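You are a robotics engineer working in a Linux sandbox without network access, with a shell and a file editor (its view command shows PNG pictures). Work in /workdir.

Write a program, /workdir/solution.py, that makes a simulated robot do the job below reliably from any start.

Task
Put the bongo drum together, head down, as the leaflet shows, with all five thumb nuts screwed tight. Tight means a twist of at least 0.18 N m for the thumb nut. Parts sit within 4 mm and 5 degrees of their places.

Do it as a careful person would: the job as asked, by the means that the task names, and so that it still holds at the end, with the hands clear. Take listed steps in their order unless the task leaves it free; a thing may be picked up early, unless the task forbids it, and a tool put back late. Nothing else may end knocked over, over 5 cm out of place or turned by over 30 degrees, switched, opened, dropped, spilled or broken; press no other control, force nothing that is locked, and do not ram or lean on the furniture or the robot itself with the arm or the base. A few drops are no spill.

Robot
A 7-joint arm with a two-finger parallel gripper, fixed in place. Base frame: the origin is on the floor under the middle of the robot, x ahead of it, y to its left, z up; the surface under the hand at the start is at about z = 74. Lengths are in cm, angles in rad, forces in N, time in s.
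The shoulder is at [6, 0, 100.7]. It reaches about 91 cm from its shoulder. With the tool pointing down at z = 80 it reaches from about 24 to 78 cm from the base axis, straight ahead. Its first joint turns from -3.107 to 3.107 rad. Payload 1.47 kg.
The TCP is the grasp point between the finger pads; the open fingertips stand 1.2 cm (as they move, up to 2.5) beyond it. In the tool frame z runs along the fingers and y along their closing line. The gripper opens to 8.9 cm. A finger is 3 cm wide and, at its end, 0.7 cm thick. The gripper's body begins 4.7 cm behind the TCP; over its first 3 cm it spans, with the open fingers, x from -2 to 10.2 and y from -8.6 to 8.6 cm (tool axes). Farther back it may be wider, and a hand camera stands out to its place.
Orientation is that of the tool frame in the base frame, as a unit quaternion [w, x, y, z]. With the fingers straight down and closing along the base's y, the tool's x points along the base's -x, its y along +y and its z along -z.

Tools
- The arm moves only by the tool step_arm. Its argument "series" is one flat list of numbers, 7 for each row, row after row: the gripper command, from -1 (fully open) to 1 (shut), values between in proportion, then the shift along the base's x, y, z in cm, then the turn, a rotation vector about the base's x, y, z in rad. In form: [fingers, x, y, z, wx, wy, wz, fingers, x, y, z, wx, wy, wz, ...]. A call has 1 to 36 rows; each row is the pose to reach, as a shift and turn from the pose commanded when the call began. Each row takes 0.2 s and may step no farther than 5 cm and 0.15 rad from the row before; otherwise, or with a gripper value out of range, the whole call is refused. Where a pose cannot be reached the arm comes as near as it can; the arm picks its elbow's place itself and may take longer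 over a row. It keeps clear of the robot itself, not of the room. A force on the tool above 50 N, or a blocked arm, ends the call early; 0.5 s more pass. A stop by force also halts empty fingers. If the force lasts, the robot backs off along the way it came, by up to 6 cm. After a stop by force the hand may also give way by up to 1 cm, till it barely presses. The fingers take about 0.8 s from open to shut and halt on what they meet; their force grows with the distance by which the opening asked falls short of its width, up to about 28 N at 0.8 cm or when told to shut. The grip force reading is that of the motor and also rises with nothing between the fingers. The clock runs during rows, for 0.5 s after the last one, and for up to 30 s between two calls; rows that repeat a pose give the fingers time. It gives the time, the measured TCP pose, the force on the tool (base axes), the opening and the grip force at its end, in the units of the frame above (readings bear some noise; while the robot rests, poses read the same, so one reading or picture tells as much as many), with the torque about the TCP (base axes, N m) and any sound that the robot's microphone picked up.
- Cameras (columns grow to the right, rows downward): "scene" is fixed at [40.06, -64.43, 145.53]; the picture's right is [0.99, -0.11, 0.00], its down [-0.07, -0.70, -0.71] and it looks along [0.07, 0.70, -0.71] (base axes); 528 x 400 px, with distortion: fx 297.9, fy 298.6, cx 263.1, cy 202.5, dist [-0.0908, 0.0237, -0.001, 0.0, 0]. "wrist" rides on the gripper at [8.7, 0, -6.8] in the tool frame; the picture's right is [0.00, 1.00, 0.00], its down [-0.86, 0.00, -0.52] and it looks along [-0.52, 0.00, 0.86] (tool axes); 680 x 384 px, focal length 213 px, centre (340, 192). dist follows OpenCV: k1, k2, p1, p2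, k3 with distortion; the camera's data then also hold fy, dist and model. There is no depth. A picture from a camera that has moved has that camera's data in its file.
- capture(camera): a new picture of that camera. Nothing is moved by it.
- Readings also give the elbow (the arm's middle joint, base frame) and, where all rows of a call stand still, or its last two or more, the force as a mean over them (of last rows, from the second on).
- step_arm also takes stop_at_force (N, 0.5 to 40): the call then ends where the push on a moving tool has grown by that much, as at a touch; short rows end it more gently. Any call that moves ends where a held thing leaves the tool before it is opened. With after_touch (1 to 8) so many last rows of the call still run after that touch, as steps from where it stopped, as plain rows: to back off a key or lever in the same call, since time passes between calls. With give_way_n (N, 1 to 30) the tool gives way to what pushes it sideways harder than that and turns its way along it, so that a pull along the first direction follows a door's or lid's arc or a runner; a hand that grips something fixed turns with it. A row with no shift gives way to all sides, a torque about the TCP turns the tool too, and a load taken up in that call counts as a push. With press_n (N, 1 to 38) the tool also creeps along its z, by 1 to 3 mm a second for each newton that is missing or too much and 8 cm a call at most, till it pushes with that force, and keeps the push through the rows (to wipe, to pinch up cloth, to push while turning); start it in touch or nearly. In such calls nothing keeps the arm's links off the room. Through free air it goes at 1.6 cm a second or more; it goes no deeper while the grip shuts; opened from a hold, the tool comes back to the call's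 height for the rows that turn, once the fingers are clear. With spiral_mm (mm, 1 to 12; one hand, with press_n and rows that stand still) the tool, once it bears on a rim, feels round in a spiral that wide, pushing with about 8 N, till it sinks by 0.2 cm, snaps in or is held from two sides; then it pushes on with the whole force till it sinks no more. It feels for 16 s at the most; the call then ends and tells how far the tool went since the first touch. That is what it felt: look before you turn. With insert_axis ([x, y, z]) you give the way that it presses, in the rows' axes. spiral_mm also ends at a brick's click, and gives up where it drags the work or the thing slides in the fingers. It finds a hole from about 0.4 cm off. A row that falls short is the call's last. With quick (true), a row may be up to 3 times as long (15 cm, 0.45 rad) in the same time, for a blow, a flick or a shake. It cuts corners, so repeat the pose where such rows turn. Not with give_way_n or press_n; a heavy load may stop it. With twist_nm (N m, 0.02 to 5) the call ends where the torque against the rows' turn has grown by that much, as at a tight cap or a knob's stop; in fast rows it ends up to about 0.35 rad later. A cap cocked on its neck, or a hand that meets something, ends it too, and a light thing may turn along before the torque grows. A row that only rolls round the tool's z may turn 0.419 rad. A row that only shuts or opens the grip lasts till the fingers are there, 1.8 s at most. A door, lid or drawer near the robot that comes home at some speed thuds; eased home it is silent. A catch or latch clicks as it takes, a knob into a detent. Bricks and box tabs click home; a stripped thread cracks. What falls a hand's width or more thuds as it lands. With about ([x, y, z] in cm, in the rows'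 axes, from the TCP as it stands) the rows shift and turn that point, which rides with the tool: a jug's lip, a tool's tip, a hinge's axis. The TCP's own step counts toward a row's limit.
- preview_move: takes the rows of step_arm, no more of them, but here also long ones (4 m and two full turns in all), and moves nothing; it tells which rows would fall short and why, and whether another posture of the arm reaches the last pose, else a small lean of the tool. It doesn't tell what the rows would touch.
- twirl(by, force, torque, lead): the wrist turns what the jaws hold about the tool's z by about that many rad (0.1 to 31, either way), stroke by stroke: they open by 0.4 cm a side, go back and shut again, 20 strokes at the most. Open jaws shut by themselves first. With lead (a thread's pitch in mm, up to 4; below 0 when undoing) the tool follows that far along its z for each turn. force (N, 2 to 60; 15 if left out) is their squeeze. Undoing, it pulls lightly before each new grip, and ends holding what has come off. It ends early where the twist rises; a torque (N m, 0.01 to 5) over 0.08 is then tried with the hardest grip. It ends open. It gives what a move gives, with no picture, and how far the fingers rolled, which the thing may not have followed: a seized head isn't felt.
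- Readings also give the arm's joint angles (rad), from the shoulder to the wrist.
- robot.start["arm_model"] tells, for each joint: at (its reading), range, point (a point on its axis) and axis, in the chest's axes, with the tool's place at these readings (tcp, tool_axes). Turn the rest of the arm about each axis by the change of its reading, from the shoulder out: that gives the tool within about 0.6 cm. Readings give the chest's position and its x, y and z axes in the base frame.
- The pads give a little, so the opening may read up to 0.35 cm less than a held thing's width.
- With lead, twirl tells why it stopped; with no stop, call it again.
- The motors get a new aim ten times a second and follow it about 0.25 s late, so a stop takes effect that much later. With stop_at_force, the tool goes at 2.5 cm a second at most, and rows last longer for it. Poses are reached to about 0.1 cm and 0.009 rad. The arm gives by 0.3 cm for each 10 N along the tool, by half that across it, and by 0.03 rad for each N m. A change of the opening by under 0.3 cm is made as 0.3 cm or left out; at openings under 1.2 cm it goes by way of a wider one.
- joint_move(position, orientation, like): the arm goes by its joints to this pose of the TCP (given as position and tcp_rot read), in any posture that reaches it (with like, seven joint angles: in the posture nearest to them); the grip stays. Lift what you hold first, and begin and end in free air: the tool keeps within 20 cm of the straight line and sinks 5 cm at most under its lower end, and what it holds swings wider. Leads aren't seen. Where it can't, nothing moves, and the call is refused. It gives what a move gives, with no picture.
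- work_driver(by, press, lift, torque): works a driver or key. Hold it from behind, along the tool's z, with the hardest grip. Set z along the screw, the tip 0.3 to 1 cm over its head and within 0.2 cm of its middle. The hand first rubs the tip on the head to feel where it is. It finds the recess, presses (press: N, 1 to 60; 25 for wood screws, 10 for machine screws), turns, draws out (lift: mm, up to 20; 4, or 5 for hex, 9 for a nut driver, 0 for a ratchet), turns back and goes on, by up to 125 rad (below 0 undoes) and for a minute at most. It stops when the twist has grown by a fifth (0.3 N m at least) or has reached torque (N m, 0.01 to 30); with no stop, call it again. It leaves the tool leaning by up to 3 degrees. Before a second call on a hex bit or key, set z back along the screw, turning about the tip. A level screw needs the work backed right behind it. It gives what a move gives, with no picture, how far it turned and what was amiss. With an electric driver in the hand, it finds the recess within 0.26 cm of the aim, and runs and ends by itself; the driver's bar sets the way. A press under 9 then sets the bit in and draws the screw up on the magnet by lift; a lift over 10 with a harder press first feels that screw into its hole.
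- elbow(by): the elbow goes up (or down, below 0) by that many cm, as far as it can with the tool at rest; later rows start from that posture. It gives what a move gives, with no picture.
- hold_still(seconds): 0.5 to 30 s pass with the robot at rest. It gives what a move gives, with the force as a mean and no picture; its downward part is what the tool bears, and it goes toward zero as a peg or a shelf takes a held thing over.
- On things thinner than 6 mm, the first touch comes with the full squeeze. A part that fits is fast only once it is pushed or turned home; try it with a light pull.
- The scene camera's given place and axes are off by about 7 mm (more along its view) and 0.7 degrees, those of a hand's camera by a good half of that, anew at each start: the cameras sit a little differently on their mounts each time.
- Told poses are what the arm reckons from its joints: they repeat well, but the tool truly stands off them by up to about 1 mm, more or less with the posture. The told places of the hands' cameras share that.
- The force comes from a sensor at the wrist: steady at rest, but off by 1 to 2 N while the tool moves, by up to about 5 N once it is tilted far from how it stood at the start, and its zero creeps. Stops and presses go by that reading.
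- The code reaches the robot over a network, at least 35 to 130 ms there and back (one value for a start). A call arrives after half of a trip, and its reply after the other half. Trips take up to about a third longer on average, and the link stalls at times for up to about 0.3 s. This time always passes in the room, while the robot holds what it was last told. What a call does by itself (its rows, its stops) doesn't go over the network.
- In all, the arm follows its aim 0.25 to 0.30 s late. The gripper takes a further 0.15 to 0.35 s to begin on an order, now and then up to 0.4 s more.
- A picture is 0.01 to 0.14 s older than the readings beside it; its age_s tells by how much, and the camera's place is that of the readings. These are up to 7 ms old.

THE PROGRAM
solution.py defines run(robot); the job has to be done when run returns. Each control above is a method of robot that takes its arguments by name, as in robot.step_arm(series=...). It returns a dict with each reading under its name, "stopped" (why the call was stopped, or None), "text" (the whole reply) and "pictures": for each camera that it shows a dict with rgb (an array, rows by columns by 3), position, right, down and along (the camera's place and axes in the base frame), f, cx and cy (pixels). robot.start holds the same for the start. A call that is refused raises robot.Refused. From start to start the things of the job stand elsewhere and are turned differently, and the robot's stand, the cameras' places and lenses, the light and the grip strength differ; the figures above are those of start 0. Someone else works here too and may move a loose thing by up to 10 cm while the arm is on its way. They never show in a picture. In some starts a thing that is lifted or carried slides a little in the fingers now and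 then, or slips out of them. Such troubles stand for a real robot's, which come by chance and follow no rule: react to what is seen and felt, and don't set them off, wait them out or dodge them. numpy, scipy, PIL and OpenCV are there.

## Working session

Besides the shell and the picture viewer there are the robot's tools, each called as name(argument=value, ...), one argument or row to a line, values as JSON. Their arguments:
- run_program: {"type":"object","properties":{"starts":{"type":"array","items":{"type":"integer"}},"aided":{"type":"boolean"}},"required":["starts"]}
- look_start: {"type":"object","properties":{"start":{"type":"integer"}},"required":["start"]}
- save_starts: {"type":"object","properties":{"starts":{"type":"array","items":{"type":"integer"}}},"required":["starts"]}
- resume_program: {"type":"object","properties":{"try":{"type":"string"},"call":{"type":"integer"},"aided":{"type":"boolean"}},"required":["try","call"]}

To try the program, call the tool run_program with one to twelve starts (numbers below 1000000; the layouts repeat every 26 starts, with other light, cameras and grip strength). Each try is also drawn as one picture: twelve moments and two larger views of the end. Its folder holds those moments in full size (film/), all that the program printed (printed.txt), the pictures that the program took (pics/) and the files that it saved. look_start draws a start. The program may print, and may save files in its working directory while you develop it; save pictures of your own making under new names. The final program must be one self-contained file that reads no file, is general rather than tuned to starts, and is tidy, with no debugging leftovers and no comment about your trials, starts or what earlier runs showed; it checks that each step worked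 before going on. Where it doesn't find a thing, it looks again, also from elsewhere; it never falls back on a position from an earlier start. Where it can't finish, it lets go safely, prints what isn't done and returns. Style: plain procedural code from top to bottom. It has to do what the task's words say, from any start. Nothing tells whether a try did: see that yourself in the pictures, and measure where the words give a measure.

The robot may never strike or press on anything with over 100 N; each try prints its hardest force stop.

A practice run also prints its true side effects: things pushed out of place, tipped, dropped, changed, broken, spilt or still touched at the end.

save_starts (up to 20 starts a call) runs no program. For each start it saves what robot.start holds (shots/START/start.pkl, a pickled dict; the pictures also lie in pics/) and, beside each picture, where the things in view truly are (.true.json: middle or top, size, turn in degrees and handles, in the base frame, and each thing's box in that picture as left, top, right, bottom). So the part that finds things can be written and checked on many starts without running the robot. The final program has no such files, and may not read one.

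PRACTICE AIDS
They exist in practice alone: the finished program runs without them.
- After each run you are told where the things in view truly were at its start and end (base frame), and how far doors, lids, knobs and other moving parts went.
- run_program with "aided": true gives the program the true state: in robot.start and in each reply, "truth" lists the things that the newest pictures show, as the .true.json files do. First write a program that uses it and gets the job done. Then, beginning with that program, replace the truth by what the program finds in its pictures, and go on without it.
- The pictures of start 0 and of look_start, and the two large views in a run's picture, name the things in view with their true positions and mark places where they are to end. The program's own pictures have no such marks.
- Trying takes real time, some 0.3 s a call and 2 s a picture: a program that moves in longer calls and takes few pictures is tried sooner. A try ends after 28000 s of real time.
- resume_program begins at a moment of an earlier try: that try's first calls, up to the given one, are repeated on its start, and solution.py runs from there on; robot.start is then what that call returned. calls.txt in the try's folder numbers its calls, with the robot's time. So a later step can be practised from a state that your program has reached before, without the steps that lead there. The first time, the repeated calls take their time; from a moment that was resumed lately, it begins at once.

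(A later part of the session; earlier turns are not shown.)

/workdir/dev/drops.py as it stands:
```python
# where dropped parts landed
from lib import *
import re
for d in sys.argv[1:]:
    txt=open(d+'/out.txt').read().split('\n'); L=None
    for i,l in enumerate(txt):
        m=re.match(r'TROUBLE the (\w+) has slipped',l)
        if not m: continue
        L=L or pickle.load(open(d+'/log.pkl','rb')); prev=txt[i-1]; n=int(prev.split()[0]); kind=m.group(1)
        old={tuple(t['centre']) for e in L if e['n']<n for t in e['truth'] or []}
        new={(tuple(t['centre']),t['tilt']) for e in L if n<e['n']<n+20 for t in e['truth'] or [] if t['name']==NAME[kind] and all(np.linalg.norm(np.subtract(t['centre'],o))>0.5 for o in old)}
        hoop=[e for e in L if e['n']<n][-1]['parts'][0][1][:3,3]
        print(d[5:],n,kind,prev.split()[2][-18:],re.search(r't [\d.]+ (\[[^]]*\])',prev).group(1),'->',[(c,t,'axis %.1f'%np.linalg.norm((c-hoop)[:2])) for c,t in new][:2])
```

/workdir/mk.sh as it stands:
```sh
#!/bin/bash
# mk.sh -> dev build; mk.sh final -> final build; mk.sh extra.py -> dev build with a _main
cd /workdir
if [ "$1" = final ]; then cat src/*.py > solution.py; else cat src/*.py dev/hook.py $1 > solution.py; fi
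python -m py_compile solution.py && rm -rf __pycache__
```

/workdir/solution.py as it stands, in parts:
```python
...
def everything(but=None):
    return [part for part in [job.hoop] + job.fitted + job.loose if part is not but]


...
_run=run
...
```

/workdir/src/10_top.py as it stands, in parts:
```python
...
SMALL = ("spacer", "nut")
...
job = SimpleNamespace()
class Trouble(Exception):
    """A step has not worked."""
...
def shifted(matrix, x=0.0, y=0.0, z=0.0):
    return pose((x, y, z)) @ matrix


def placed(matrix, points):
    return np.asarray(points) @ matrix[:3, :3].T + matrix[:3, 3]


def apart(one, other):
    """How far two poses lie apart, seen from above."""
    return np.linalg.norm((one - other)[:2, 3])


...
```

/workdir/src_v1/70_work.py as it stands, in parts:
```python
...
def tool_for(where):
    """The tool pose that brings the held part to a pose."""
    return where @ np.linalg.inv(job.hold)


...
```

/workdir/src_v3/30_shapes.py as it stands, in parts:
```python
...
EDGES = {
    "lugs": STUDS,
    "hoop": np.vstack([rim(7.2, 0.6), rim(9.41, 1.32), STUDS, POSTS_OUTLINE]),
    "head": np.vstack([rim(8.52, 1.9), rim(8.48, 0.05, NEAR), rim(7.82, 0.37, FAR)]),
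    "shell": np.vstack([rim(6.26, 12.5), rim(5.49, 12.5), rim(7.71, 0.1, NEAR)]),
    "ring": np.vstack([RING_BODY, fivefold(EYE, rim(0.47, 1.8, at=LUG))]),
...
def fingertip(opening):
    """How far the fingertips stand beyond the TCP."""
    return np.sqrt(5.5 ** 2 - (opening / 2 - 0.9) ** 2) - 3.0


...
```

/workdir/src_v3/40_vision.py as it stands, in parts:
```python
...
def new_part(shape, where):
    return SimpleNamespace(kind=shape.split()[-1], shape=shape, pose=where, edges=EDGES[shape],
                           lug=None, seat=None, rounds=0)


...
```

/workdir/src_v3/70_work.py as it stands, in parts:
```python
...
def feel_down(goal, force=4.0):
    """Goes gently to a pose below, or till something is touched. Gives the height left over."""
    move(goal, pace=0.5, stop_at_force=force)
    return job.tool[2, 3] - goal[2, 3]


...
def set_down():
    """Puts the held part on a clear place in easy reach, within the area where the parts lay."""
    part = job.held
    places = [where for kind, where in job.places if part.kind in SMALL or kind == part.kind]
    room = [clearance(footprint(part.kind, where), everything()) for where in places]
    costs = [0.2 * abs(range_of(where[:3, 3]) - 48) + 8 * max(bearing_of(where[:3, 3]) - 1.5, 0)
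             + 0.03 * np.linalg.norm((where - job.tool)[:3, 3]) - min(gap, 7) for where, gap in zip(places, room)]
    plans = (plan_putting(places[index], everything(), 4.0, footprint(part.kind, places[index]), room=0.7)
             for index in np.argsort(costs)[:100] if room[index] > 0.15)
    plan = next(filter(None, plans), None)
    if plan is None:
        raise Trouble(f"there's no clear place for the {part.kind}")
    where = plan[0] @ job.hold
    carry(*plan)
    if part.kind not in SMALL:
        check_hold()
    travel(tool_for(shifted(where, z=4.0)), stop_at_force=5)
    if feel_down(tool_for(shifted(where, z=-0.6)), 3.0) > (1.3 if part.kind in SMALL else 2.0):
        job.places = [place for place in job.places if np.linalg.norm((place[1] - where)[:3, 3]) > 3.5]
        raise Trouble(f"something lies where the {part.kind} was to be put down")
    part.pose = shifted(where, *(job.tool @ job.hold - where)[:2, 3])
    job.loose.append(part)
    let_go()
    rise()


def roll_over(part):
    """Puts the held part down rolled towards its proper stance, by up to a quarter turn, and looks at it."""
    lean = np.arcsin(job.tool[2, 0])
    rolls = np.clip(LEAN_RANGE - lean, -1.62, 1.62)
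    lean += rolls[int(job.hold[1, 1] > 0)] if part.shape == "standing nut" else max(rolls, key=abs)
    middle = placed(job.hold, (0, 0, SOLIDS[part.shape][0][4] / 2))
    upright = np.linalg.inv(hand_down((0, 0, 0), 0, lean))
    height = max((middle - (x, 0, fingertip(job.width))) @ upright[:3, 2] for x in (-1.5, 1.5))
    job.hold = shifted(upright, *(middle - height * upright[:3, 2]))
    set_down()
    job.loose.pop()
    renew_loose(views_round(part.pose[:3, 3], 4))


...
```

run_program(
  starts=[40,42,44,46,47,48,49,37,38,41,43,45],
  aided=true,
)

```text
start 40: the program ran to its end; ended at 1749 s after 540 calls; force stops 0; side effects: none; picture: runs/020_start40/film.png
truly, at the start (base frame, cm): drum hoop middle [20.0, 47.3, 82.4], turned 3.0 degrees; drum head middle [-11.0, 32.6, 74.9], turned -153.0 degrees; drum shell middle [-7.8, 56.7, 80.2], turned 13.0 degrees; bottom ring middle [46.7, 53.3, 74.9], turned 2.0 degrees; lug spacer middle [16.0, 28.6, 74.4], turned 152.0 degrees; lug spacer middle [42.8, 35.7, 74.4], turned -96.0 degrees; lug spacer middle [63.9, 53.6, 74.4], turned -178.0 degrees; lug spacer middle [43.3, 30.0, 74.4], turned 133.0 degrees; lug spacer middle [50.3, 38.9, 74.4], turned 3.0 degrees; thumb nut middle [16.2, 66.7, 74.7], turned 2.0 degrees; thumb nut middle [22.0, 63.6, 74.7], turned -8.0 degrees; thumb nut middle [68.7, 36.4, 74.7], turned -96.0 degrees; thumb nut middle [37.0, 35.2, 74.7], turned -41.0 degrees; thumb nut middle [52.3, 32.2, 74.7], turned 82.0 degrees
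truly, at the end (base frame, cm): drum hoop middle [19.8, 47.0, 82.4], turned 1.0 degrees; drum head middle [19.7, 46.2, 75.5], turned 148.0 degrees; drum shell middle [19.6, 46.1, 81.1], turned -23.0 degrees; bottom ring middle [19.7, 47.2, 87.1], turned 1.0 degrees; lug spacer middle [25.9, 37.8, 88.5], turned -23.0 degrees; lug spacer middle [29.6, 49.4, 88.5], turned 143.0 degrees; lug spacer middle [19.6, 56.5, 88.5], turned 30.0 degrees; thumb nut middle [29.6, 49.5, 89.7], turned -70.0 degrees; thumb nut middle [13.7, 37.7, 89.7], turned 42.0 degrees; thumb nut middle [26.0, 37.8, 89.7], turned -79.0 degrees; thumb nut middle [19.7, 56.6, 89.7], turned -6.0 degrees; thumb nut middle [9.8, 49.3, 89.7], turned 120.0 degrees; leaflet middle [11.4, 80.6, 87.3], turned 1.0 degrees
at call 62 Trouble: the head isn't where it was
The drum is together, and its nuts are tight.

start 42: the program ran to its end; ended at 2218 s after 725 calls; force stops 0; side effects: none; picture: runs/020_start42/film.png
truly, at the start (base frame, cm): drum hoop middle [46.1, 38.8, 82.4], turned -38.0 degrees; drum head middle [21.9, 51.4, 74.9], turned 152.0 degrees; drum shell middle [35.7, 69.0, 80.2], turned 27.0 degrees; bottom ring middle [82.8, 16.3, 74.9], turned 26.0 degrees; lug spacer middle [59.0, -1.6, 74.4], turned 9.0 degrees; lug spacer middle [48.0, 15.6, 74.4], turned 139.0 degrees; lug spacer middle [31.2, 23.4, 74.4], turned -143.0 degrees; lug spacer middle [46.4, 9.2, 74.4], turned -108.0 degrees; lug spacer middle [68.8, 4.5, 74.4], turned 66.0 degrees; thumb nut middle [16.4, 34.4, 74.7], turned -139.0 degrees; thumb nut middle [42.5, 17.2, 74.7], turned -161.0 degrees; thumb nut middle [51.9, 22.2, 74.7], turned -26.0 degrees; thumb nut middle [54.2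, 15.8, 74.7], turned -93.0 degrees; thumb nut middle [78.5, -6.3, 74.7], turned -176.0 degrees
truly, at the end (base frame, cm): drum hoop middle [46.1, 38.1, 82.4], turned -42.0 degrees; drum head middle [45.5, 37.5, 75.5], turned 164.0 degrees; drum shell middle [45.5, 37.6, 81.1], turned 10.0 degrees; bottom ring middle [45.1, 38.4, 87.1], turned 30.0 degrees; lug spacer middle [52.5, 45.3, 88.5], turned -146.0 degrees; lug spacer middle [44.5, 27.3, 88.5], turned 95.0 degrees; thumb nut middle [40.3, 46.5, 89.7], turned -164.0 degrees; thumb nut middle [52.5, 45.3, 89.7], turned -130.0 degrees; thumb nut middle [55.0, 33.3, 89.7], turned 27.0 degrees; thumb nut middle [44.5, 27.2, 89.7], turned -95.0 degrees; thumb nut middle [35.4, 35.4, 89.7], turned -33.0 degrees; leaflet middle [67.5, 52.8, 87.3], turned -47.0 degrees
at call 62 Trouble: the head has slipped from the fingers
at call 108 Trouble: the shell isn't where it was
at call 394 Trouble: the nut has slipped from the fingers
at call 456 Trouble: the nut has slipped from the fingers
The drum is together, and its nuts are tight.

start 44: the program ran to its end; ended at 1734 s after 566 calls; force stops 0; side effects: none; picture: runs/020_start44/film.png
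truly, at the start (base frame, cm): drum hoop middle [25.4, 48.7, 82.4], turned -5.0 degrees; drum head middle [-0.3, 36.7, 74.9], turned 1.0 degrees; drum shell middle [-2.2, 56.5, 80.2], turned -106.0 degrees; bottom ring middle [51.5, 54.7, 74.9], turned 0.0 degrees; lug spacer middle [55.8, 31.9, 74.4], turned 60.0 degrees; lug spacer middle [42.9, 36.4, 74.4], turned 142.0 degrees; lug spacer middle [58.2, 39.1, 74.4], turned -84.0 degrees; lug spacer middle [44.3, 29.9, 74.4], turned -104.0 degrees; lug spacer middle [66.9, 56.2, 74.4], turned -53.0 degrees; thumb nut middle [18.9, 31.0, 74.7], turned -77.0 degrees; thumb nut middle [12.5, 28.0, 74.7], turned -112.0 degrees; thumb nut middle [38.1, 30.2, 74.7], turned -31.0 degrees; thumb nut middle [67.9, 27.8, 74.7], turned -45.0 degrees; thumb nut middle [68.3, 38.0, 74.7], turned 89.0 degrees
truly, at the end (base frame, cm): drum hoop middle [25.2, 48.6, 82.4], turned -4.0 degrees; drum head middle [25.1, 47.9, 75.5], turned -99.0 degrees; drum shell middle [25.0, 47.9, 81.1], turned -178.0 degrees; bottom ring middle [24.2, 48.3, 87.1], turned 68.0 degrees; lug spacer middle [25.9, 58.2, 88.5], turned 96.0 degrees; lug spacer middle [35.2, 50.3, 88.5], turned -26.0 degrees; thumb nut middle [15.5, 51.8, 89.7], turned -102.0 degrees; thumb nut middle [35.2, 50.3, 89.7], turned -76.0 degrees; thumb nut middle [30.6, 39.0, 89.7], turned -33.0 degrees; thumb nut middle [25.9, 58.2, 89.7], turned -108.0 degrees; thumb nut middle [18.4, 39.9, 89.7], turned 119.0 degrees; leaflet middle [28.6, 80.1, 87.3], turned -7.0 degrees
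The drum is together, and its nuts are tight.

start 46: the program ran to its end; ended at 1751 s after 556 calls; force stops 0; side effects: none; picture: runs/020_start46/film.png
truly, at the start (base frame, cm): drum hoop middle [11.0, 49.1, 82.4], turned 8.0 degrees; drum head middle [-15.1, 38.9, 74.9], turned -43.0 degrees; drum shell middle [-18.0, 67.3, 80.2], turned -15.0 degrees; bottom ring middle [42.2, 55.0, 74.9], turned -1.0 degrees; lug spacer middle [38.5, 37.7, 74.4], turned -100.0 degrees; lug spacer middle [27.7, 71.4, 74.4], turned 24.0 degrees; lug spacer middle [46.4, 34.0, 74.4], turned -159.0 degrees; lug spacer middle [28.3, 41.0, 74.4], turned 77.0 degrees; lug spacer middle [59.7, 40.4, 74.4], turned 21.0 degrees; thumb nut middle [14.5, 65.4, 74.7], turned -31.0 degrees; thumb nut middle [61.8, 47.2, 74.7], turned -86.0 degrees; thumb nut middle [27.4, 52.4, 74.7], turned 60.0 degrees; thumb nut middle [33.4, 39.5, 74.7], turned -58.0 degrees; thumb nut middle [59.0, 34.1, 74.7], turned 145.0 degrees
truly, at the end (base frame, cm): drum hoop middle [10.9, 49.0, 82.4], turned 9.0 degrees; drum head middle [10.9, 48.2, 75.5], turned -139.0 degrees; drum shell middle [11.0, 48.3, 81.1], turned -13.0 degrees; bottom ring middle [10.9, 49.3, 87.1], turned 9.0 degrees; lug spacer middle [20.4, 52.9, 88.5], turned -148.0 degrees; lug spacer middle [9.5, 58.4, 88.5], turned -110.0 degrees; thumb nut middle [18.4, 40.8, 89.7], turned -27.0 degrees; thumb nut middle [6.3, 38.9, 89.7], turned -57.0 degrees; thumb nut middle [0.8, 49.8, 89.7], turned 22.0 degrees; thumb nut middle [20.4, 52.8, 89.7], turned -55.0 degrees; thumb nut middle [9.5, 58.4, 89.7], turned 105.0 degrees; leaflet middle [14.4, 84.6, 87.3], turned 0.0 degrees
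The drum is together, and its nuts are tight.

start 47: the program ran to its end; ended at 1751 s after 534 calls; force stops 0; side effects: none; picture: runs/020_start47/film.png
truly, at the start (base frame, cm): drum hoop middle [46.4, -6.8, 82.4], turned -93.0 degrees; drum head middle [36.5, 20.7, 74.9], turned 91.0 degrees; drum shell middle [63.3, 25.0, 80.2], turned -13.0 degrees; bottom ring middle [50.5, -33.2, 74.9], turned -89.0 degrees; lug spacer middle [34.4, -36.4, 74.4], turned 102.0 degrees; lug spacer middle [33.8, -31.5, 74.4], turned -18.0 degrees; lug spacer middle [27.2, 2.9, 74.4], turned -152.0 degrees; lug spacer middle [28.3, -6.5, 74.4], turned 139.0 degrees; lug spacer middle [38.2, -56.3, 74.4], turned 157.0 degrees; thumb nut middle [31.4, -49.5, 74.7], turned -141.0 degrees; thumb nut middle [28.4, -35.7, 74.7], turned -132.0 degrees; thumb nut middle [32.6, -22.6, 74.7], turned -120.0 degrees; thumb nut middle [30.2, -57.1, 74.7], turned -45.0 degrees; thumb nut middle [39.6, -47.7, 74.7], turned 103.0 degrees
truly, at the end (base frame, cm): drum hoop middle [46.4, -6.6, 82.4], turned -97.0 degrees; drum head middle [45.8, -6.4, 75.5], turned 34.0 degrees; drum shell middle [45.8, -6.5, 81.1], turned -119.0 degrees; bottom ring middle [46.1, -5.7, 87.1], turned -25.0 degrees; lug spacer middle [36.6, -11.5, 88.5], turned -47.0 degrees; lug spacer middle [55.9, -7.9, 88.5], turned -178.0 degrees; lug spacer middle [47.6, -16.7, 88.5], turned 43.0 degrees; thumb nut middle [47.6, -16.7, 89.7], turned -118.0 degrees; thumb nut middle [38.0, 0.6, 89.7], turned -88.0 degrees; thumb nut middle [55.9, -7.8, 89.7], turned -96.0 degrees; thumb nut middle [36.5, -11.5, 89.7], turned -153.0 degrees; thumb nut middle [50.0, 2.9, 89.7],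 turned 140.0 degrees; leaflet middle [76.8, -13.6, 87.3], turned -97.0 degrees
truly, parts that move: card box lid flap turns from 90 (shut) to 0 (open) degrees: 0 at the start, 0 to 0 on the way, 0 at the end
The drum is together, and its nuts are tight.

start 48: the program ran to its end; ended at 1827 s after 543 calls; force stops 0; side effects: none; picture: runs/020_start48/film.png
truly, at the start (base frame, cm): drum hoop middle [17.7, 51.0, 82.4], turned 2.0 degrees; drum head middle [-4.0, 40.1, 74.9], turned 2.0 degrees; drum shell middle [-10.8, 61.6, 80.2], turned -81.0 degrees; bottom ring middle [47.8, 59.7, 74.9], turned 0.0 degrees; lug spacer middle [27.2, 70.0, 74.4], turned -21.0 degrees; lug spacer middle [64.6, 43.2, 74.4], turned -161.0 degrees; lug spacer middle [52.6, 35.6, 74.4], turned -25.0 degrees; lug spacer middle [38.5, 37.6, 74.4], turned -177.0 degrees; lug spacer middle [43.8, 36.0, 74.4], turned -23.0 degrees; thumb nut middle [20.6, 35.3, 74.7], turned 126.0 degrees; thumb nut middle [57.1, 35.9, 74.7], turned 93.0 degrees; thumb nut middle [39.9, 43.6, 74.7], turned -120.0 degrees; thumb nut middle [53.4, 43.5, 74.7], turned 91.0 degrees; thumb nut middle [26.3, 34.4, 74.7], turned -10.0 degrees
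truly, at the end (base frame, cm): drum hoop middle [17.5, 50.9, 82.4], turned 2.0 degrees; drum head middle [17.4, 50.3, 75.5], turned 17.0 degrees; drum shell middle [17.5, 50.1, 81.1], turned -119.0 degrees; bottom ring middle [17.4, 51.0, 87.1], turned 2.0 degrees; lug spacer middle [7.5, 53.0, 88.5], turned -127.0 degrees; lug spacer middle [11.6, 41.6, 88.5], turned -92.0 degrees; lug spacer middle [17.1, 60.5, 88.5], turned 12.0 degrees; thumb nut middle [11.6, 41.5, 89.7], turned -176.0 degrees; thumb nut middle [17.1, 60.5, 89.7], turned 73.0 degrees; thumb nut middle [7.5, 53.0, 89.7], turned -99.0 degrees; thumb nut middle [23.9, 41.9, 89.7], turned 103.0 degrees; thumb nut middle [27.3, 53.6, 89.7], turned -78.0 degrees; leaflet middle [24.9, 84.9, 87.3], turned 4.0 degrees
at call 302 Trouble: the nut has slipped from the fingers
The drum is together, and its nuts are tight.

start 49: the program ran to its end; ended at 1751 s after 599 calls; force stops 0; side effects: none; picture: runs/020_start49/film.png
truly, at the start (base frame, cm): drum hoop middle [14.9, 53.9, 82.4], turned 6.0 degrees; drum head middle [-11.9, 39.8, 74.9], turned 104.0 degrees; drum shell middle [-17.7, 61.2, 80.2], turned 0.0 degrees; bottom ring middle [43.4, 60.3, 74.9], turned 4.0 degrees; lug spacer middle [28.2, 35.7, 74.4], turned -23.0 degrees; lug spacer middle [55.1, 46.0, 74.4], turned 12.0 degrees; lug spacer middle [52.8, 36.3, 74.4], turned -141.0 degrees; lug spacer middle [31.7, 43.9, 74.4], turned 126.0 degrees; lug spacer middle [47.3, 35.2, 74.4], turned -76.0 degrees; thumb nut middle [2.7, 39.1, 74.7], turned 5.0 degrees; thumb nut middle [43.6, 41.6, 74.7], turned 7.0 degrees; thumb nut middle [9.0, 33.4, 74.7], turned 61.0 degrees; thumb nut middle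 [15.5, 34.5, 74.7], turned -172.0 degrees; thumb nut middle [51.0, 41.2, 74.7], turned -6.0 degrees
truly, at the end (base frame, cm): drum hoop middle [15.0, 54.0, 82.4], turned 6.0 degrees; drum head middle [14.9, 53.2, 75.5], turned 86.0 degrees; drum shell middle [14.9, 53.1, 81.1], turned -31.0 degrees; bottom ring middle [14.9, 54.1, 87.1], turned 5.0 degrees; lug spacer middle [24.5, 57.4, 88.5], turned -25.0 degrees; lug spacer middle [9.8, 44.3, 88.5], turned -92.0 degrees; lug spacer middle [14.0, 63.5, 88.5], turned -150.0 degrees; lug spacer middle [4.9, 55.5, 88.5], turned 14.0 degrees; thumb nut middle [14.0, 63.6, 89.7], turned -82.0 degrees; thumb nut middle [37.8, 43.2, 75.3], turned -99.0 degrees; thumb nut middle [21.9, 45.4, 89.7], turned 14.0 degrees; thumb nut middle [4.9, 55.4, 89.7], turned 139.0 degrees; thumb nut middle [24.6, 57.4, 89.7], turned 46.0 degrees
at call 229 Trouble: the spacer has slipped from the fingers
at call 369 Trouble: the nut has slipped from the fingers
at call 389 Trouble: the nut isn't where it was
at call 534 Trouble: the nut has slipped from the fingers
at call 570 Trouble: something lies where the nut was to be put down
at call 574 Trouble: something lies where the nut was to be put down
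at call 578 Trouble: something lies where the nut was to be put down
at call 582 Trouble: something lies where the nut was to be put down
at call 586 Trouble: something lies where the nut was to be put down
at call 590 Trouble: something lies where the nut was to be put down
at call 594 Not done: fitting nut 4, checking nut 1, checking nut 3, checking nut 5, checking nut 2, checking nut 4

start 37: the program ran to its end; ended at 1913 s after 564 calls; force stops 0; side effects: none; picture: runs/020_start37/film.png
truly, at the start (base frame, cm): drum hoop middle [51.7, 29.4, 82.4], turned -46.0 degrees; drum head middle [23.4, 43.1, 74.9], turned -144.0 degrees; drum shell middle [42.6, 52.2, 80.2], turned 133.0 degrees; bottom ring middle [73.5, 16.2, 74.9], turned -45.0 degrees; lug spacer middle [48.4, 12.7, 74.4], turned 44.0 degrees; lug spacer middle [63.5, 5.2, 74.4], turned 139.0 degrees; lug spacer middle [59.1, 11.4, 74.4], turned -12.0 degrees; lug spacer middle [39.2, 19.6, 74.4], turned -103.0 degrees; lug spacer middle [42.9, 15.5, 74.4], turned 53.0 degrees; thumb nut middle [88.7, 5.4, 74.7], turned 170.0 degrees; thumb nut middle [63.4, 39.9, 74.7], turned -8.0 degrees; thumb nut middle [71.0, -2.3, 74.7], turned 36.0 degrees; thumb nut middle [68.5, -12.7, 74.7], turned -63.0 degrees; thumb nut middle [52.0, 7.0, 74.7], turned -94.0 degrees
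truly, at the end (base frame, cm): drum hoop middle [51.8, 29.3, 82.4], turned -46.0 degrees; drum head middle [51.2, 28.8, 75.5], turned -146.0 degrees; drum shell middle [51.3, 28.7, 81.1], turned 121.0 degrees; bottom ring middle [50.8, 29.6, 87.1], turned 26.0 degrees; lug spacer middle [60.4, 23.9, 88.5], turned -77.0 degrees; lug spacer middle [58.7, 36.1, 88.5], turned 162.0 degrees; lug spacer middle [49.5, 18.5, 88.5], turned 7.0 degrees; thumb nut middle [41.0, 27.3, 89.7], turned -121.0 degrees; thumb nut middle [46.7, 38.1, 89.7], turned 139.0 degrees; thumb nut middle [58.7, 36.0, 89.7], turned 51.0 degrees; thumb nut middle [49.5, 18.5, 89.7], turned -150.0 degrees; thumb nut middle [60.5, 23.9, 89.7], turned -94.0 degrees; leaflet middle [71.3, 57.0, 87.3], turned -43.0 degrees
at call 60 Trouble: the head has slipped from the fingers
at call 106 Trouble: the shell isn't where it was
The drum is together, and its nuts are tight.

start 38: the program ran to its end; ended at 1846 s after 583 calls; force stops 0; side effects: none; picture: runs/020_start38/film.png
truly, at the start (base frame, cm): drum hoop middle [11.7, 56.2, 82.4], turned -92.0 degrees; drum head middle [-20.8, 44.8, 74.9], turned 151.0 degrees; drum shell middle [-23.1, 67.3, 80.2], turned -13.0 degrees; bottom ring middle [35.5, 63.5, 74.9], turned 0.0 degrees; lug spacer middle [26.5, 45.9, 74.4], turned -118.0 degrees; lug spacer middle [34.7, 41.7, 74.4], turned -83.0 degrees; lug spacer middle [48.5, 46.9, 74.4], turned -169.0 degrees; lug spacer middle [57.5, 40.3, 74.4], turned -156.0 degrees; lug spacer middle [41.9, 49.7, 74.4], turned -153.0 degrees; thumb nut middle [46.6, 38.3, 74.7], turned 54.0 degrees; thumb nut middle [32.5, 48.4, 74.7], turned -141.0 degrees; thumb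 nut middle [9.5, 38.9, 74.7], turned -30.0 degrees; thumb nut middle [50.9, 52.3, 74.7], turned -169.0 degrees; thumb nut middle [40.8, 42.1, 74.7], turned -89.0 degrees
truly, at the end (base frame, cm): drum hoop middle [10.6, 55.9, 82.4], turned -97.0 degrees; drum head middle [9.7, 56.2, 75.5], turned 101.0 degrees; drum shell middle [9.7, 56.2, 81.1], turned -68.0 degrees; bottom ring middle [10.2, 57.1, 87.1], turned -25.0 degrees; lug spacer middle [20.1, 54.8, 88.5], turned -15.0 degrees; lug spacer middle [2.3, 63.2, 88.5], turned 156.0 degrees; lug spacer middle [14.2, 65.4, 88.5], turned -171.0 degrees; thumb nut middle [11.7, 45.8, 89.7], turned 77.0 degrees; thumb nut middle [14.3, 65.4, 89.7], turned -140.0 degrees; thumb nut middle [0.6, 51.1, 89.7], turned 37.0 degrees; thumb nut middle [20.1, 54.7, 89.7], turned 84.0 degrees; thumb nut middle [2.2, 63.2, 89.7], turned -96.0 degrees; leaflet middle [9.3, 92.2, 87.3], turned 0.0 degrees
at call 122 Trouble: the ring has slipped from the fingers
at call 150 Trouble: the ring has slipped from the fingers
The drum is together, and its nuts are tight.

start 41: the program ran to its end; ended at 2041 s after 645 calls; force stops 0; side effects: none; picture: runs/020_start41/film.png
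truly, at the start (base frame, cm): drum hoop middle [44.1, -4.6, 82.4], turned -87.0 degrees; drum head middle [29.0, 21.7, 74.9], turned -22.0 degrees; drum shell middle [51.3, 24.3, 80.2], turned -177.0 degrees; bottom ring middle [49.4, -28.8, 74.9], turned -90.0 degrees; lug spacer middle [22.1, -10.4, 74.4], turned 2.0 degrees; lug spacer middle [32.1, -39.9, 74.4], turned -114.0 degrees; lug spacer middle [27.0, 3.5, 74.4], turned 121.0 degrees; lug spacer middle [34.7, -34.5, 74.4], turned -18.0 degrees; lug spacer middle [23.0, -46.5, 74.4], turned 37.0 degrees; thumb nut middle [58.9, 4.1, 74.7], turned 78.0 degrees; thumb nut middle [27.8, -12.4, 74.7], turned 165.0 degrees; thumb nut middle [32.3, -28.8, 74.7], turned -139.0 degrees; thumb nut middle [28.1, -18.1, 74.7], turned -32.0 degrees; thumb nut middle [35.7, -48.3, 74.7], turned 28.0 degrees
truly, at the end (base frame, cm): drum hoop middle [44.4, -4.8, 82.4], turned -90.0 degrees; drum head middle [43.7, -4.8, 75.5], turned -82.0 degrees; drum shell middle [43.6, -4.9, 81.1], turned 159.0 degrees; bottom ring middle [44.0, -3.8, 87.1], turned -18.0 degrees; lug spacer middle [35.3, -11.0, 88.5], turned 3.0 degrees; thumb nut middle [46.8, -14.7, 89.7], turned -24.0 degrees; thumb nut middle [35.2, -11.0, 89.7], turned -108.0 degrees; thumb nut middle [46.7, 5.1, 89.7], turned -107.0 degrees; thumb nut middle [35.1, 1.2, 89.7], turned 57.0 degrees; thumb nut middle [53.9, -4.8, 89.7], turned -95.0 degrees; leaflet middle [74.8, -12.0, 87.3], turned -88.0 degrees
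at call 295 Trouble: the spacer has slipped from the fingers
at call 322 Trouble: the spacer has slipped from the fingers
at call 522 Trouble: the nut has slipped from the fingers
The drum is together, and its nuts are tight.

start 43: the program ran to its end; ended at 1829 s after 568 calls; force stops 0; side effects: none; picture: runs/020_start43/film.png
truly, at the start (base frame, cm): drum hoop middle [42.8, -14.2, 82.4], turned -86.0 degrees; drum head middle [28.4, 12.9, 74.9], turned 32.0 degrees; drum shell middle [52.8, 9.0, 80.2], turned -99.0 degrees; bottom ring middle [49.3, -51.4, 74.9], turned -12.0 degrees; lug spacer middle [30.3, -39.7, 74.4], turned -68.0 degrees; lug spacer middle [29.5, -49.7, 74.4], turned 125.0 degrees; lug spacer middle [43.6, -35.7, 74.4], turned 112.0 degrees; lug spacer middle [24.7, -15.7, 74.4], turned 78.0 degrees; lug spacer middle [24.1, -44.2, 74.4], turned 19.0 degrees; thumb nut middle [31.8, -61.4, 74.7], turned 163.0 degrees; thumb nut middle [27.9, -11.1, 74.7], turned 146.0 degrees; thumb nut middle [57.5, -22.1, 74.7], turned 7.0 degrees; thumb nut middle [25.6, -35.6, 74.7], turned 171.0 degrees; thumb nut middle [24.9, -48.7, 74.7], turned -98.0 degrees; leaflet middle [75.4, -5.7, 87.3], turned -95.0 degrees
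truly, at the end (base frame, cm): drum hoop middle [42.9, -14.3, 82.4], turned -88.0 degrees; drum head middle [42.2, -14.3, 75.5], turned -97.0 degrees; drum shell middle [42.2, -14.4, 81.1], turned -107.0 degrees; bottom ring middle [41.3, -13.8, 87.1], turned 55.0 degrees; lug spacer middle [33.9, -20.7, 88.5], turned 102.0 degrees; lug spacer middle [45.6, -24.1, 88.5], turned 77.0 degrees; thumb nut middle [45.6, -24.1, 89.7], turned 66.0 degrees; thumb nut middle [33.9, -20.7, 89.7], turned 114.0 degrees; thumb nut middle [44.9, -4.3, 89.7], turned 46.0 degrees; thumb nut middle [33.4, -8.5, 89.7], turned -152.0 degrees; thumb nut middle [52.5, -14.0, 89.7], turned -142.0 degrees; leaflet middle [75.4, -5.7, 87.3], turned -95.0 degrees
at call 152 Trouble: the spacer isn't where it was
The drum is together, and its nuts are tight.

start 45: the program ran to its end; ended at 1962 s after 635 calls; force stops 0; side effects: none; picture: runs/020_start45/film.png
truly, at the start (base frame, cm): drum hoop middle [59.5, 31.5, 82.4], turned -39.0 degrees; drum head middle [24.5, 39.7, 74.9], turned 127.0 degrees; drum shell middle [41.0, 52.6, 80.2], turned 59.0 degrees; bottom ring middle [88.0, 6.7, 74.9], turned -102.0 degrees; lug spacer middle [43.3, 25.0, 74.4], turned -121.0 degrees; lug spacer middle [37.0, 31.4, 74.4], turned -79.0 degrees; lug spacer middle [37.8, 23.8, 74.4], turned -54.0 degrees; lug spacer middle [72.0, -4.7, 74.4], turned 84.0 degrees; lug spacer middle [75.2, -16.4, 74.4], turned 9.0 degrees; thumb nut middle [55.6, 11.5, 74.7], turned -117.0 degrees; thumb nut middle [60.6, 8.8, 74.7], turned -39.0 degrees; thumb nut middle [71.7, 18.1, 74.7], turned -122.0 degrees; thumb nut middle [49.2, 8.1, 74.7], turned 97.0 degrees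; thumb nut middle [50.6, 17.2, 74.7], turned -94.0 degrees
truly, at the end (base frame, cm): drum hoop middle [56.7, 29.5, 82.4], turned -35.0 degrees; drum head middle [56.3, 28.8, 75.5], turned -169.0 degrees; drum shell middle [56.4, 28.8, 81.1], turned 64.0 degrees; bottom ring middle [56.9, 29.7, 87.1], turned -35.0 degrees; lug spacer middle [50.0, 37.1, 88.5], turned 109.0 degrees; lug spacer middle [62.2, 37.4, 88.5], turned -62.0 degrees; thumb nut middle [50.0, 37.2, 89.7], turned -23.0 degrees; thumb nut middle [56.4, 18.5, 89.7], turned -16.0 degrees; thumb nut middle [62.2, 37.4, 89.7], turned -46.0 degrees; thumb nut middle [66.2, 25.8, 89.7], turned 70.0 degrees; thumb nut middle [46.4, 25.5, 89.7], turned -169.0 degrees; leaflet middle [74.7, 54.5, 87.3], turned -41.0 degrees
truly, parts that move: card box lid flap turns from 90 (shut) to 0 (open) degrees: 0 at the start, 0 to 0 on the way, 0 at the end
at call 182 Trouble: the spacer has slipped from the fingers
at call 207 Trouble: the spacer has slipped from the fingers
The drum is together, and its nuts are tight.
```

```bash
cd /workdir && cp -r src src_v4; dev/lg 020_start49 528 600 175 | grep -v "ws_round>cross\|fitW standing nut [2-9]\|fitW spacer\|nut @" | cut -c1-175; (cd dev; python drops.py ../runs/020_*); grep -c "cross>travel" runs/020_*/out.txt | tr '\n' ' '
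```

```text
528 PIC 152 tch>take>close_on>confirm>look
 fitW nut 1 at [32.1 41.37 74.] tilt [-0. 0.] d [0.05 0. 0.] [0. -0. 0.] agree [0.82 79.]
 fitW upturned nut 1 at [32.1 41.22 74.] tilt [-0. 0.] d [0.06 -0.15 0.] [-0. -0. 0.] agree [0.55 105.]
529 g>fetch>take>close_on>move t 1575.8 [32.14, 41.36, 79.78] F [0.4, 0.7, -0.3] w 4.39 q [-0.01, 0.64, 1.08, 2.12, -0.76, 0.85, -0.15] 
530 ke>close_on>feel_down>move <4.0N> t 1578.0 [32.08, 41.37, 76.73] F [0.4, 0.5, -0.1] w 4.39 q [0.05, 0.68, 0.99, 2.12, -0.84, 0.79, -0.1] 
531 >take>close_on>set_fingers t 1580.0 [32.08, 41.36, 76.74] F [0.4, 0.3, -0.1] w 2.68 q [0.05, 0.68, 0.99, 2.12, -0.84, 0.79, -0.1] 
532 _nut>bring>fetch>take>move t 1581.4 [32.02, 41.33, 80.69] F [0.3, 0.7, -1.1] w 2.68 q [-0.03, 0.62, 1.1, 2.11, -0.76, 0.87, -0.15] 
533 PIC 153 ing>fetch>take>check_hold>look
 fit nut 1 at [32.04 41.32 77.94] tilt [-0. 0.6] d [0.01 -0. -0.01] [-0.3 0. -0.] agree [0.71 59.] hold [0. 0.01 2.75]
534 nut>bring>carry>go_up>move t 1583.8 [32.04, 41.34, 96.13] F [-0.1, 0.5, -0.5] w 0.0 q [-0.31, 0.42, 1.48, 1.96, -0.46, 1.18, -0.33] stopped in row 7: the held thing left t
TROUBLE the nut has slipped from the fingers ut>bring>carry>go_up>move>note
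===== ('recover',) after call 534 real 2912
535 recover>set_fingers t 1585.3 [32.04, 41.33, 96.11] F [0.1, 0.5, -0.4] w 2.0 q [-0.31, 0.42, 1.48, 1.96, -0.46, 1.18, -0.33] 
537 PIC 154 recover>views_round>look
539 PIC 155 recover>views_round>look
541 PIC 156 recover>views_round>look
543 PIC 157 recover>views_round>look
545 PIC 158 >measure_drum>views_round>look
547 PIC 159 >measure_drum>views_round>look
549 PIC 160 >measure_drum>views_round>look
 fitW hoop 3 at [15.03 53.2 74.] tilt [0. -0.] d [0.01 -0. -0.] [0. 0. 0.] agree [0.79 1150.]
 fitW nut 7 at [21.68 41.14 74.] tilt [-0. 0.] d [-0.03 0.01 0.] [-0. -0. 0.] agree [0.75 469.]
===== ('fit_nut', 3) after call 549 real 2943
550 >take>close_on>set_fingers t 1615.2 [15.04, 53.22, 96.01] F [0.2, 0.5, 0.0] w 4.39 q [0.44, 0.48, 1.16, 1.74, -0.47, 1.23, -2.23] 
551 joint close_on>cross>move_joints t 1620.8 [22.99, 40.1, 96.28] F [0.2, 0.7, -0.3] w 4.39 q [-0.74, 0.44, 1.94, 2.22, -0.26, 1.04, 2.01] 
552 >take>close_on>travel>move <8N> t 1627.7 [22.95, 40.12, 81.0] F [0.1, 0.4, 0.0] w 4.39 q [-0.13, 0.4, 1.21, 2.4, -0.32, 0.59, 1.97] 
553 PIC 161 tch>take>close_on>confirm>look
 fitW nut 1 at [21.74 41.06 74.] tilt [-0. 0.] d [0.06 -0.08 0.] [0. 0. 0.] agree [0.55 80.]
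 fitW upturned nut 1 at [21.64 41.12 74.] tilt [-0. -0.] d [-0.04 -0.02 0.] [0. 0. -0.] agree [0.78 106.]
554 lose_on>close_on>rise>move t 1630.2 [23.03, 40.16, 84.98] F [0.5, 0.4, -0.2] w 4.39 q [-0.33, 0.35, 1.44, 2.37, -0.23, 0.7, 1.92] 
555 n>close_on>rise>go_up>move t 1631.7 [22.99, 40.15, 96.0] F [0.3, 0.8, 0.0] w 4.39 q [-0.75, 0.41, 1.94, 2.22, -0.22, 1.02, 1.98] 
556 se_on>close_on>set_fingers t 1632.5 [23.01, 40.15, 95.99] F [0.3, 0.6, 0.1] w 4.39 q [-0.75, 0.41, 1.94, 2.22, -0.22, 1.02, 1.98] 
557 joint close_on>cross>move_joints t 1633.4 [22.99, 40.07, 96.19] F [0.4, 0.6, -0.3] w 4.39 q [-0.73, 0.44, 1.93, 2.22, -0.26, 1.04, 2.01] 
558 se_on>close_on>travel>move <8N> t 1640.4 [22.84, 40.13, 80.84] F [0.5, 0.5, -0.1] w 4.39 q [-0.12, 0.41, 1.2, 2.4, -0.33, 0.59, 1.98] 
559 PIC 162 close_on>close_on>confirm>look
 fitW upturned nut 1 at [21.64 41.09 74.] tilt [-0. -0.] d [0. -0.03 -0.] [0. 0. -0.] agree [0.77 106.]
560 ake>close_on>close_on>move t 1641.6 [23.08, 40.08, 79.87] F [0.3, 0.4, 0.1] w 4.39 q [-0.08, 0.43, 1.15, 2.4, -0.35, 0.56, 1.99] 
561 on>close_on>feel_down>move <4.0N> t 1643.6 [22.91, 40.05, 76.95] F [0.4, 0.6, 0.2] w 4.39 q [0.04, 0.48, 1.0, 2.4, -0.44, 0.49, 2.04] 
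562 se_on>close_on>set_fingers t 1645.0 [22.92, 40.03, 76.96] F [0.2, 0.6, 0.1] w 2.68 q [0.04, 0.48, 1.0, 2.4, -0.43, 0.49, 2.04] 
563 _nut>bring>fetch>take>move t 1646.5 [22.9, 40.09, 80.91] F [0.0, 0.5, -0.6] w 2.68 q [-0.13, 0.41, 1.21, 2.4, -0.33, 0.6, 1.98] 
564 >set_down>carry>go_up>move t 1648.8 [22.96, 40.06, 96.96] F [0.0, 0.6, -0.8] w 2.68 q [-0.76, 0.42, 1.96, 2.2, -0.23, 1.06, 1.99] 
565 joint_move REFUSED it found no way there; nothing moved [0.25 0.68 0.72 1.46 0.13 1.99 -2.48]
566 joint wn>carry>cross>move_joints t 1651.4 [25.62, 39.74, 96.57] F [-0.3, 0.1, -0.4] w 2.68 q [-0.3, 0.48, 1.44, 1.92, -0.09, 1.35, 0.48] 
567 joint wn>carry>cross>move_joints t 1653.8 [26.44, 37.95, 96.67] F [-0.6, -0.1, -0.3] w 2.68 q [-0.01, 0.62, 1.11, 1.66, 0.01, 1.69, -0.96] 
568 joint wn>carry>cross>move_joints t 1656.4 [28.35, 34.17, 95.9] F [-0.7, -0.1, 0.4] w 2.68 q [0.24, 0.69, 0.74, 1.46, 0.12, 2.0, -2.47] 
569 _over>set_down>travel>move <5N> t 1664.1 [32.64, 40.89, 80.6] F [-0.3, -0.2, 0.3] w 2.68 q [0.48, 1.18, 0.64, 0.99, -0.05, 1.95, -2.49] 
570 er>set_down>feel_down>move <3.0N> t 1666.3 [32.66, 40.88, 77.95] F [-0.5, -0.2, 0.4] w 2.59 q [0.49, 1.23, 0.62, 0.98, -0.07, 1.92, -2.51] stopped in row 8: TOUCH 
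TROUBLE something lies where the nut was to be put down bring>fetch>roll_over>set_down
===== ('recover',) after call 570 real 3005
571 >set_down>carry>go_up>move t 1668.9 [28.26, 34.22, 96.02] F [-0.5, -0.3, -0.2] w 2.59 q [0.22, 0.7, 0.78, 1.46, 0.11, 2.0, -2.45] 
572 joint wn>carry>cross>move_joints t 1669.8 [34.74, 33.11, 95.9] F [-0.6, 0.0, 0.2] w 2.59 q [0.17, 0.72, 0.64, 1.36, 0.2, 1.98, -2.41] 
573 cover>set_down>travel>move <5N> t 1677.2 [38.8, 37.39, 80.55] F [0.0, -0.5, 0.2] w 2.59 q [0.33, 1.14, 0.57, 1.04, 0.06, 1.87, -2.46] 
574 er>set_down>feel_down>move <3.0N> t 1679.5 [38.88, 37.49, 77.81] F [-0.8, 0.1, 0.5] w 2.59 q [0.35, 1.21, 0.56, 1.0, 0.04, 1.86, -2.48] stopped in row 8: TOUCH 
TROUBLE something lies where the nut was to be put down recover>set_down
===== ('recover',) after call 574 real 3022
575 >set_down>carry>go_up>move t 1682.0 [34.88, 32.99, 95.93] F [-0.8, 0.0, -0.1] w 2.59 q [0.14, 0.74, 0.68, 1.36, 0.19, 1.98, -2.4] 
576 joint wn>carry>cross>move_joints t 1683.0 [30.0, 39.26, 95.85] F [-0.6, 0.1, 0.3] w 2.59 q [0.35, 0.79, 0.65, 1.26, 0.21, 1.99, -2.36] 
577 cover>set_down>travel>move <5N> t 1690.4 [33.17, 44.27, 80.61] F [-0.3, 0.1, 0.4] w 2.59 q [0.54, 1.24, 0.58, 0.85, 0.06, 1.94, -2.41] 
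578 er>set_down>feel_down>move <3.0N> t 1692.7 [33.16, 44.26, 77.78] F [-0.1, 0.0, 0.6] w 2.59 q [0.55, 1.3, 0.57, 0.83, 0.04, 1.92, -2.43] stopped in row 8: TOUCH 
TROUBLE something lies where the nut was to be put down recover>set_down
===== ('recover',) after call 578 real 3040
579 >set_down>carry>go_up>move t 1695.4 [29.99, 39.17, 96.0] F [-0.4, 0.0, -0.1] w 2.59 q [0.33, 0.8, 0.69, 1.27, 0.19, 1.99, -2.34] 
580 joint wn>carry>cross>move_joints t 1696.3 [29.78, 37.68, 95.88] F [-0.4, 0.1, 0.3] w 2.59 q [0.3, 0.74, 0.66, 1.35, 0.21, 1.97, -2.38] 
581 cover>set_down>travel>move <5N> t 1703.3 [29.74, 37.73, 80.62] F [-0.8, 0.0, 0.0] w 2.59 q [0.34, 0.96, 0.6, 1.44, 0.08, 1.7, -2.49] 
582 er>set_down>feel_down>move <3.0N> t 1705.5 [29.75, 37.71, 77.76] F [-0.3, -0.2, 1.5] w 2.59 q [0.35, 1.01, 0.59, 1.43, 0.06, 1.66, -2.5] stopped in row 8: TOUCH 
TROUBLE something lies where the nut was to be put down recover>set_down
===== ('recover',) after call 582 real 3056
583 >set_down>carry>go_up>move t 1708.1 [29.71, 37.72, 95.97] F [-0.4, 0.2, 0.1] w 2.59 q [0.28, 0.75, 0.7, 1.35, 0.19, 1.97, -2.36] 
584 joint wn>carry>cross>move_joints t 1709.3 [39.18, 37.25, 95.94] F [-0.2, 0.1, 0.4] w 2.59 q [0.26, 0.86, 0.53, 1.1, 0.31, 1.99, -2.29] 
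585 cover>set_down>travel>move <5N> t 1716.5 [41.71, 40.29, 80.56] F [-0.2, 0.2, 0.1] w 2.59 q [0.38, 1.24, 0.49, 0.82, 0.19, 1.9, -2.36] 
586 er>set_down>feel_down>move <3.0N> t 1718.8 [41.79, 40.27, 77.75] F [-0.6, 0.3, 1.1] w 2.59 q [0.39, 1.3, 0.48, 0.79, 0.18, 1.88, -2.38] stopped in row 8: TOUCH 
TROUBLE something lies where the nut was to be put down recover>set_down
===== ('recover',) after call 586 real 3073
587 >set_down>carry>go_up>move t 1721.3 [39.11, 37.26, 95.94] F [-0.2, 0.0, 0.2] w 2.59 q [0.24, 0.86, 0.58, 1.12, 0.28, 1.98, -2.28] 
588 joint wn>carry>cross>move_joints t 1722.4 [43.34, 35.7, 95.94] F [-0.4, -0.3, 0.3] w 2.59 q [0.23, 0.89, 0.47, 1.03, 0.36, 1.99, -2.27] 
589 cover>set_down>travel>move <5N> t 1729.4 [44.77, 37.08, 80.53] F [-0.4, 0.0, 0.5] w 2.59 q [0.29, 1.18, 0.43, 0.93, 0.26, 1.84, -2.37] 
590 er>set_down>feel_down>move <3.0N> t 1731.7 [44.77, 37.08, 77.73] F [-0.7, 0.3, 1.1] w 2.59 q [0.3, 1.23, 0.43, 0.92, 0.25, 1.8, -2.4] stopped in row 8: TOUCH 
TROUBLE something lies where the nut was to be put down recover>set_down
591 >set_down>carry>go_up>move t 1734.2 [41.88, 34.34, 95.9] F [-0.1, 0.2, 0.1] w 2.59 q [0.16, 0.8, 0.52, 1.19, 0.35, 1.93, -2.29] 
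592 joint wn>carry>cross>move_joints t 1735.4 [38.8, 43.06, 95.82] F [0.1, 0.4, -0.2] w 2.59 q [0.46, 0.85, 0.27, 1.05, 0.56, 1.92, -2.24] 
593 hdraw>set_down>travel>move <5N> t 1742.3 [38.7, 43.11, 80.67] F [-0.2, 0.3, 0.3] w 2.59 q [0.48, 1.04, 0.26, 1.14, 0.48, 1.7, -2.39] 
594 aw>set_down>feel_down>move <3.0N> t 1744.6 [38.72, 43.07, 77.72] F [-0.2, -0.1, 1.2] w 2.59 q [0.48, 1.1, 0.26, 1.12, 0.46, 1.67, -2.41] stopped in row 8: TOUCH 
TROUBLE something lies where the nut was to be put down withdraw>set_down
595 withdraw>feel_down>move <4.0N> t 1745.6 [38.74, 43.06, 77.72] F [-0.6, -0.3, 1.4] w 2.59 q [0.48, 1.1, 0.26, 1.12, 0.46, 1.67, -2.41] stopped in row 2: TOUCH 
596 ithdraw>let_go>set_fingers t 1747.1 [38.74, 43.05, 77.71] F [-0.2, 0.1, 0.8] w 3.92 q [0.48, 1.1, 0.26, 1.12, 0.46, 1.66, -2.42] 
597 withdraw>set_fingers t 1747.9 [38.74, 43.06, 77.72] F [-0.2, 0.2, 0.8] w 3.92 q [0.48, 1.1, 0.26, 1.12, 0.46, 1.66, -2.42] 
598 withdraw>rise>move t 1749.1 [38.78, 43.11, 81.75] F [-0.3, -0.1, 0.6] w 3.92 q [0.46, 1.02, 0.28, 1.14, 0.47, 1.71, -2.38] 
599 withdraw>rise>go_up>move t 1751.4 [36.37, 39.84, 106.01] F [-0.4, 0.2, 0.7] w 3.92 q [0.37, 0.64, 0.34, 1.13, 0.59, 2.04, -2.15] 
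ns/020_start37 60 head g>carry>go_up>move [29.4, 37.4, 96.68] -> []
ns/020_start38 122 ring ng>fetch>take>move [41.56, 60.55, 80.63] -> [((36.1, 63.3, 74.9), 0, 'axis 26.2')]
ns/020_start38 150 ring ng>fetch>take>move [42.23, 60.45, 80.71] -> [((36.8, 63.2, 74.9), 0, 'axis 26.8')]
ns/020_start41 295 spacer ng>fetch>take>move [23.09, -46.66, 80.64] -> []
ns/020_start41 322 spacer ng>fetch>take>move [22.92, -46.53, 80.57] -> []
ns/020_start41 522 nut t_down>travel>move [44.45, -28.72, 90.06] -> [((50.1, -33.5, 74.7), 0, 'axis 29.3')]
ns/020_start42 62 head g>carry>go_up>move [26.85, 45.04, 96.71] -> []
ns/020_start42 394 nut ng>fetch>take>move [78.5, -6.22, 80.83] -> []
ns/020_start42 456 nut g>carry>go_up>move [42.46, 17.16, 90.6] -> []
ns/020_start45 182 spacer g>carry>go_up>move [36.95, 31.42, 89.28] -> [((37.8, 30.6, 74.4), 0, 'axis 18.4')]
ns/020_start45 207 spacer ng>fetch>take>move [71.87, -4.7, 80.61] -> []
ns/020_start48 302 nut ng>fetch>take>move [26.28, 34.37, 80.79] -> []
ns/020_start49 229 spacer >cross>move_joints [48.38, 49.11, 96.88] -> [((46.9, 49.9, 74.4), 0, 'axis 32.0')]
ns/020_start49 369 nut g>carry>go_up>move [43.67, 41.65, 92.01] -> []
ns/020_start49 534 nut g>carry>go_up>move [32.04, 41.34, 96.13] -> []
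runs/020_start37/out.txt:0 runs/020_start38/out.txt:0 runs/020_start40/out.txt:0 runs/020_start41/out.txt:0 runs/020_start42/out.txt:2 runs/020_start43/out.txt:0 runs/020_start44/out.txt:0 runs/020_start45/out.txt:0 runs/020_start46/out.txt:0 runs/020_start47/out.txt:0 runs/020_start48/out.txt:0 runs/020_start49/out.txt:1 
```

```bash
cd /workdir && python - <<'E'
p='src/70_work.py'; s=open(p).read()
s=s.replace('''    height = max((middle - (x, 0, fingertip(job.width))) @ upright[:3, 2] for x in (-1.5, 1.5))
''','''    corners = [(x, 0, fingertip(job.width)) for x in (-1.5, 1.5)]
    height = np.max((middle - np.vstack([corners, placed(job.hold, EDGES[part.shape][:, :3])])) @ upright[:3, 2])
''')
s=s.replace('''    if feel_down(tool_for(shifted(where, z=-0.6)), 3.0) > (1.3 if part.kind in SMALL else 2.0):
        job.places = [place for place in job.places if np.linalg.norm((place[1] - where)[:3, 3]) > 3.5]
        raise Trouble(f"something lies where the {part.kind} was to be put down")
''','''    early = feel_down(tool_for(shifted(where, z=-0.6)), 3.0) > (1.3 if part.kind in SMALL else 2.0)
    # An early touch at two places in a row means that the part hangs lower than reckoned.
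    part.balked = early and not part.balked
    if part.balked:
        job.places = [place for place in job.places if apart(place[1], where) > 3.5]
        raise Trouble(f"something lies where the {part.kind} was to be put down")
''')
open(p,'w').write(s)
p='src/40_vision.py'; s=open(p).read()
s=s.replace("lug=None, seat=None, rounds=0)","lug=None, seat=None, rounds=0, balked=False)")
open(p,'w').write(s)
E
ls dev/; cat dev/res* 2>/dev/null | cut -c1-200 | head -20; python dev/t30.py 2>&1 | tail -12
```

```text
C.pkl
D.pkl
OUT.pkl
aim.py
base.py
c6.npy
cal.py
cal6.py
close.py
cross.pkl
drops.py
gather.py
geo.py
hand.py
held.py
hook.py
lay.py
lg
lib.py
meas.py
meas2.py
pics.py
q.py
rz.py
show.py
slide.py
t1.py
t10.py
t11.py
t12.py
t13.py
t14.py
t15.py
t16.py
t17.py
t18.py
t19.py
t2.py
t20.py
t21.py
t22.py
t23.py
t24.py
t25.py
t26.py
t27.py
t28.py
t29.py
t3.py
t30.py
t31.py
t32.py
t33.py
t34.py
t35.py
t36.py
t37.py
t38.py
t39.py
t4.py
t40.py
t41.py
t42.py
t43.py
t44.py
t45.py
t46.py
t5.py
t6.py
t7.py
t8.py
t9.py
tr.py
x1.py
x2.py
x3.py
x4.py
```

```bash
cd /workdir && cat > dev/rs.py <<'E'
# rs.py RUN CALL [extra code] -> solution.py resumes with the saved job state
import sys,subprocess
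run,call=sys.argv[1],int(sys.argv[2]); S=open(f'runs/{run}/state{call}.pkl','rb').read()
import zlib,base64
open('/tmp/rs.py','w').write(f'''
import zlib,base64
def _main(robot):
    global begin
    _b=begin
    def _bb(r):
        _b(r); S=pickle.loads(zlib.decompress(base64.b64decode({base64.b64encode(zlib.compress(S))!r})))
        for k in('tool','angles','width'): S.pop(k)
        job.__dict__.update(S); _n[0]={call}
        for p in everything()+[p for p in (job.held,job.dropped) if p]: p.__dict__.setdefault('balked',False)
        {sys.argv[3] if len(sys.argv)>3 else 'pass'}
    begin=_bb
    if 'arm_model' not in robot.start: print('no arm model')
    _run(robot)
''')
subprocess.run(['./mk.sh','/tmp/rs.py'])
E
python dev/rs.py 020_start49 549 && ls -la solution.py && sed -n 563,567p runs/020_start49/calls.txt; tail -1 runs/020_start49/calls.txt
```

```text
-rw-r--r-- 1 agent agent 125934 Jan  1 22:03 solution.py
563 1646.5 s step_arm
564 1648.8 s step_arm
565 1651.4 s joint_move
566 1653.8 s joint_move
567 1656.4 s joint_move
598 1751.4 s step_arm
```

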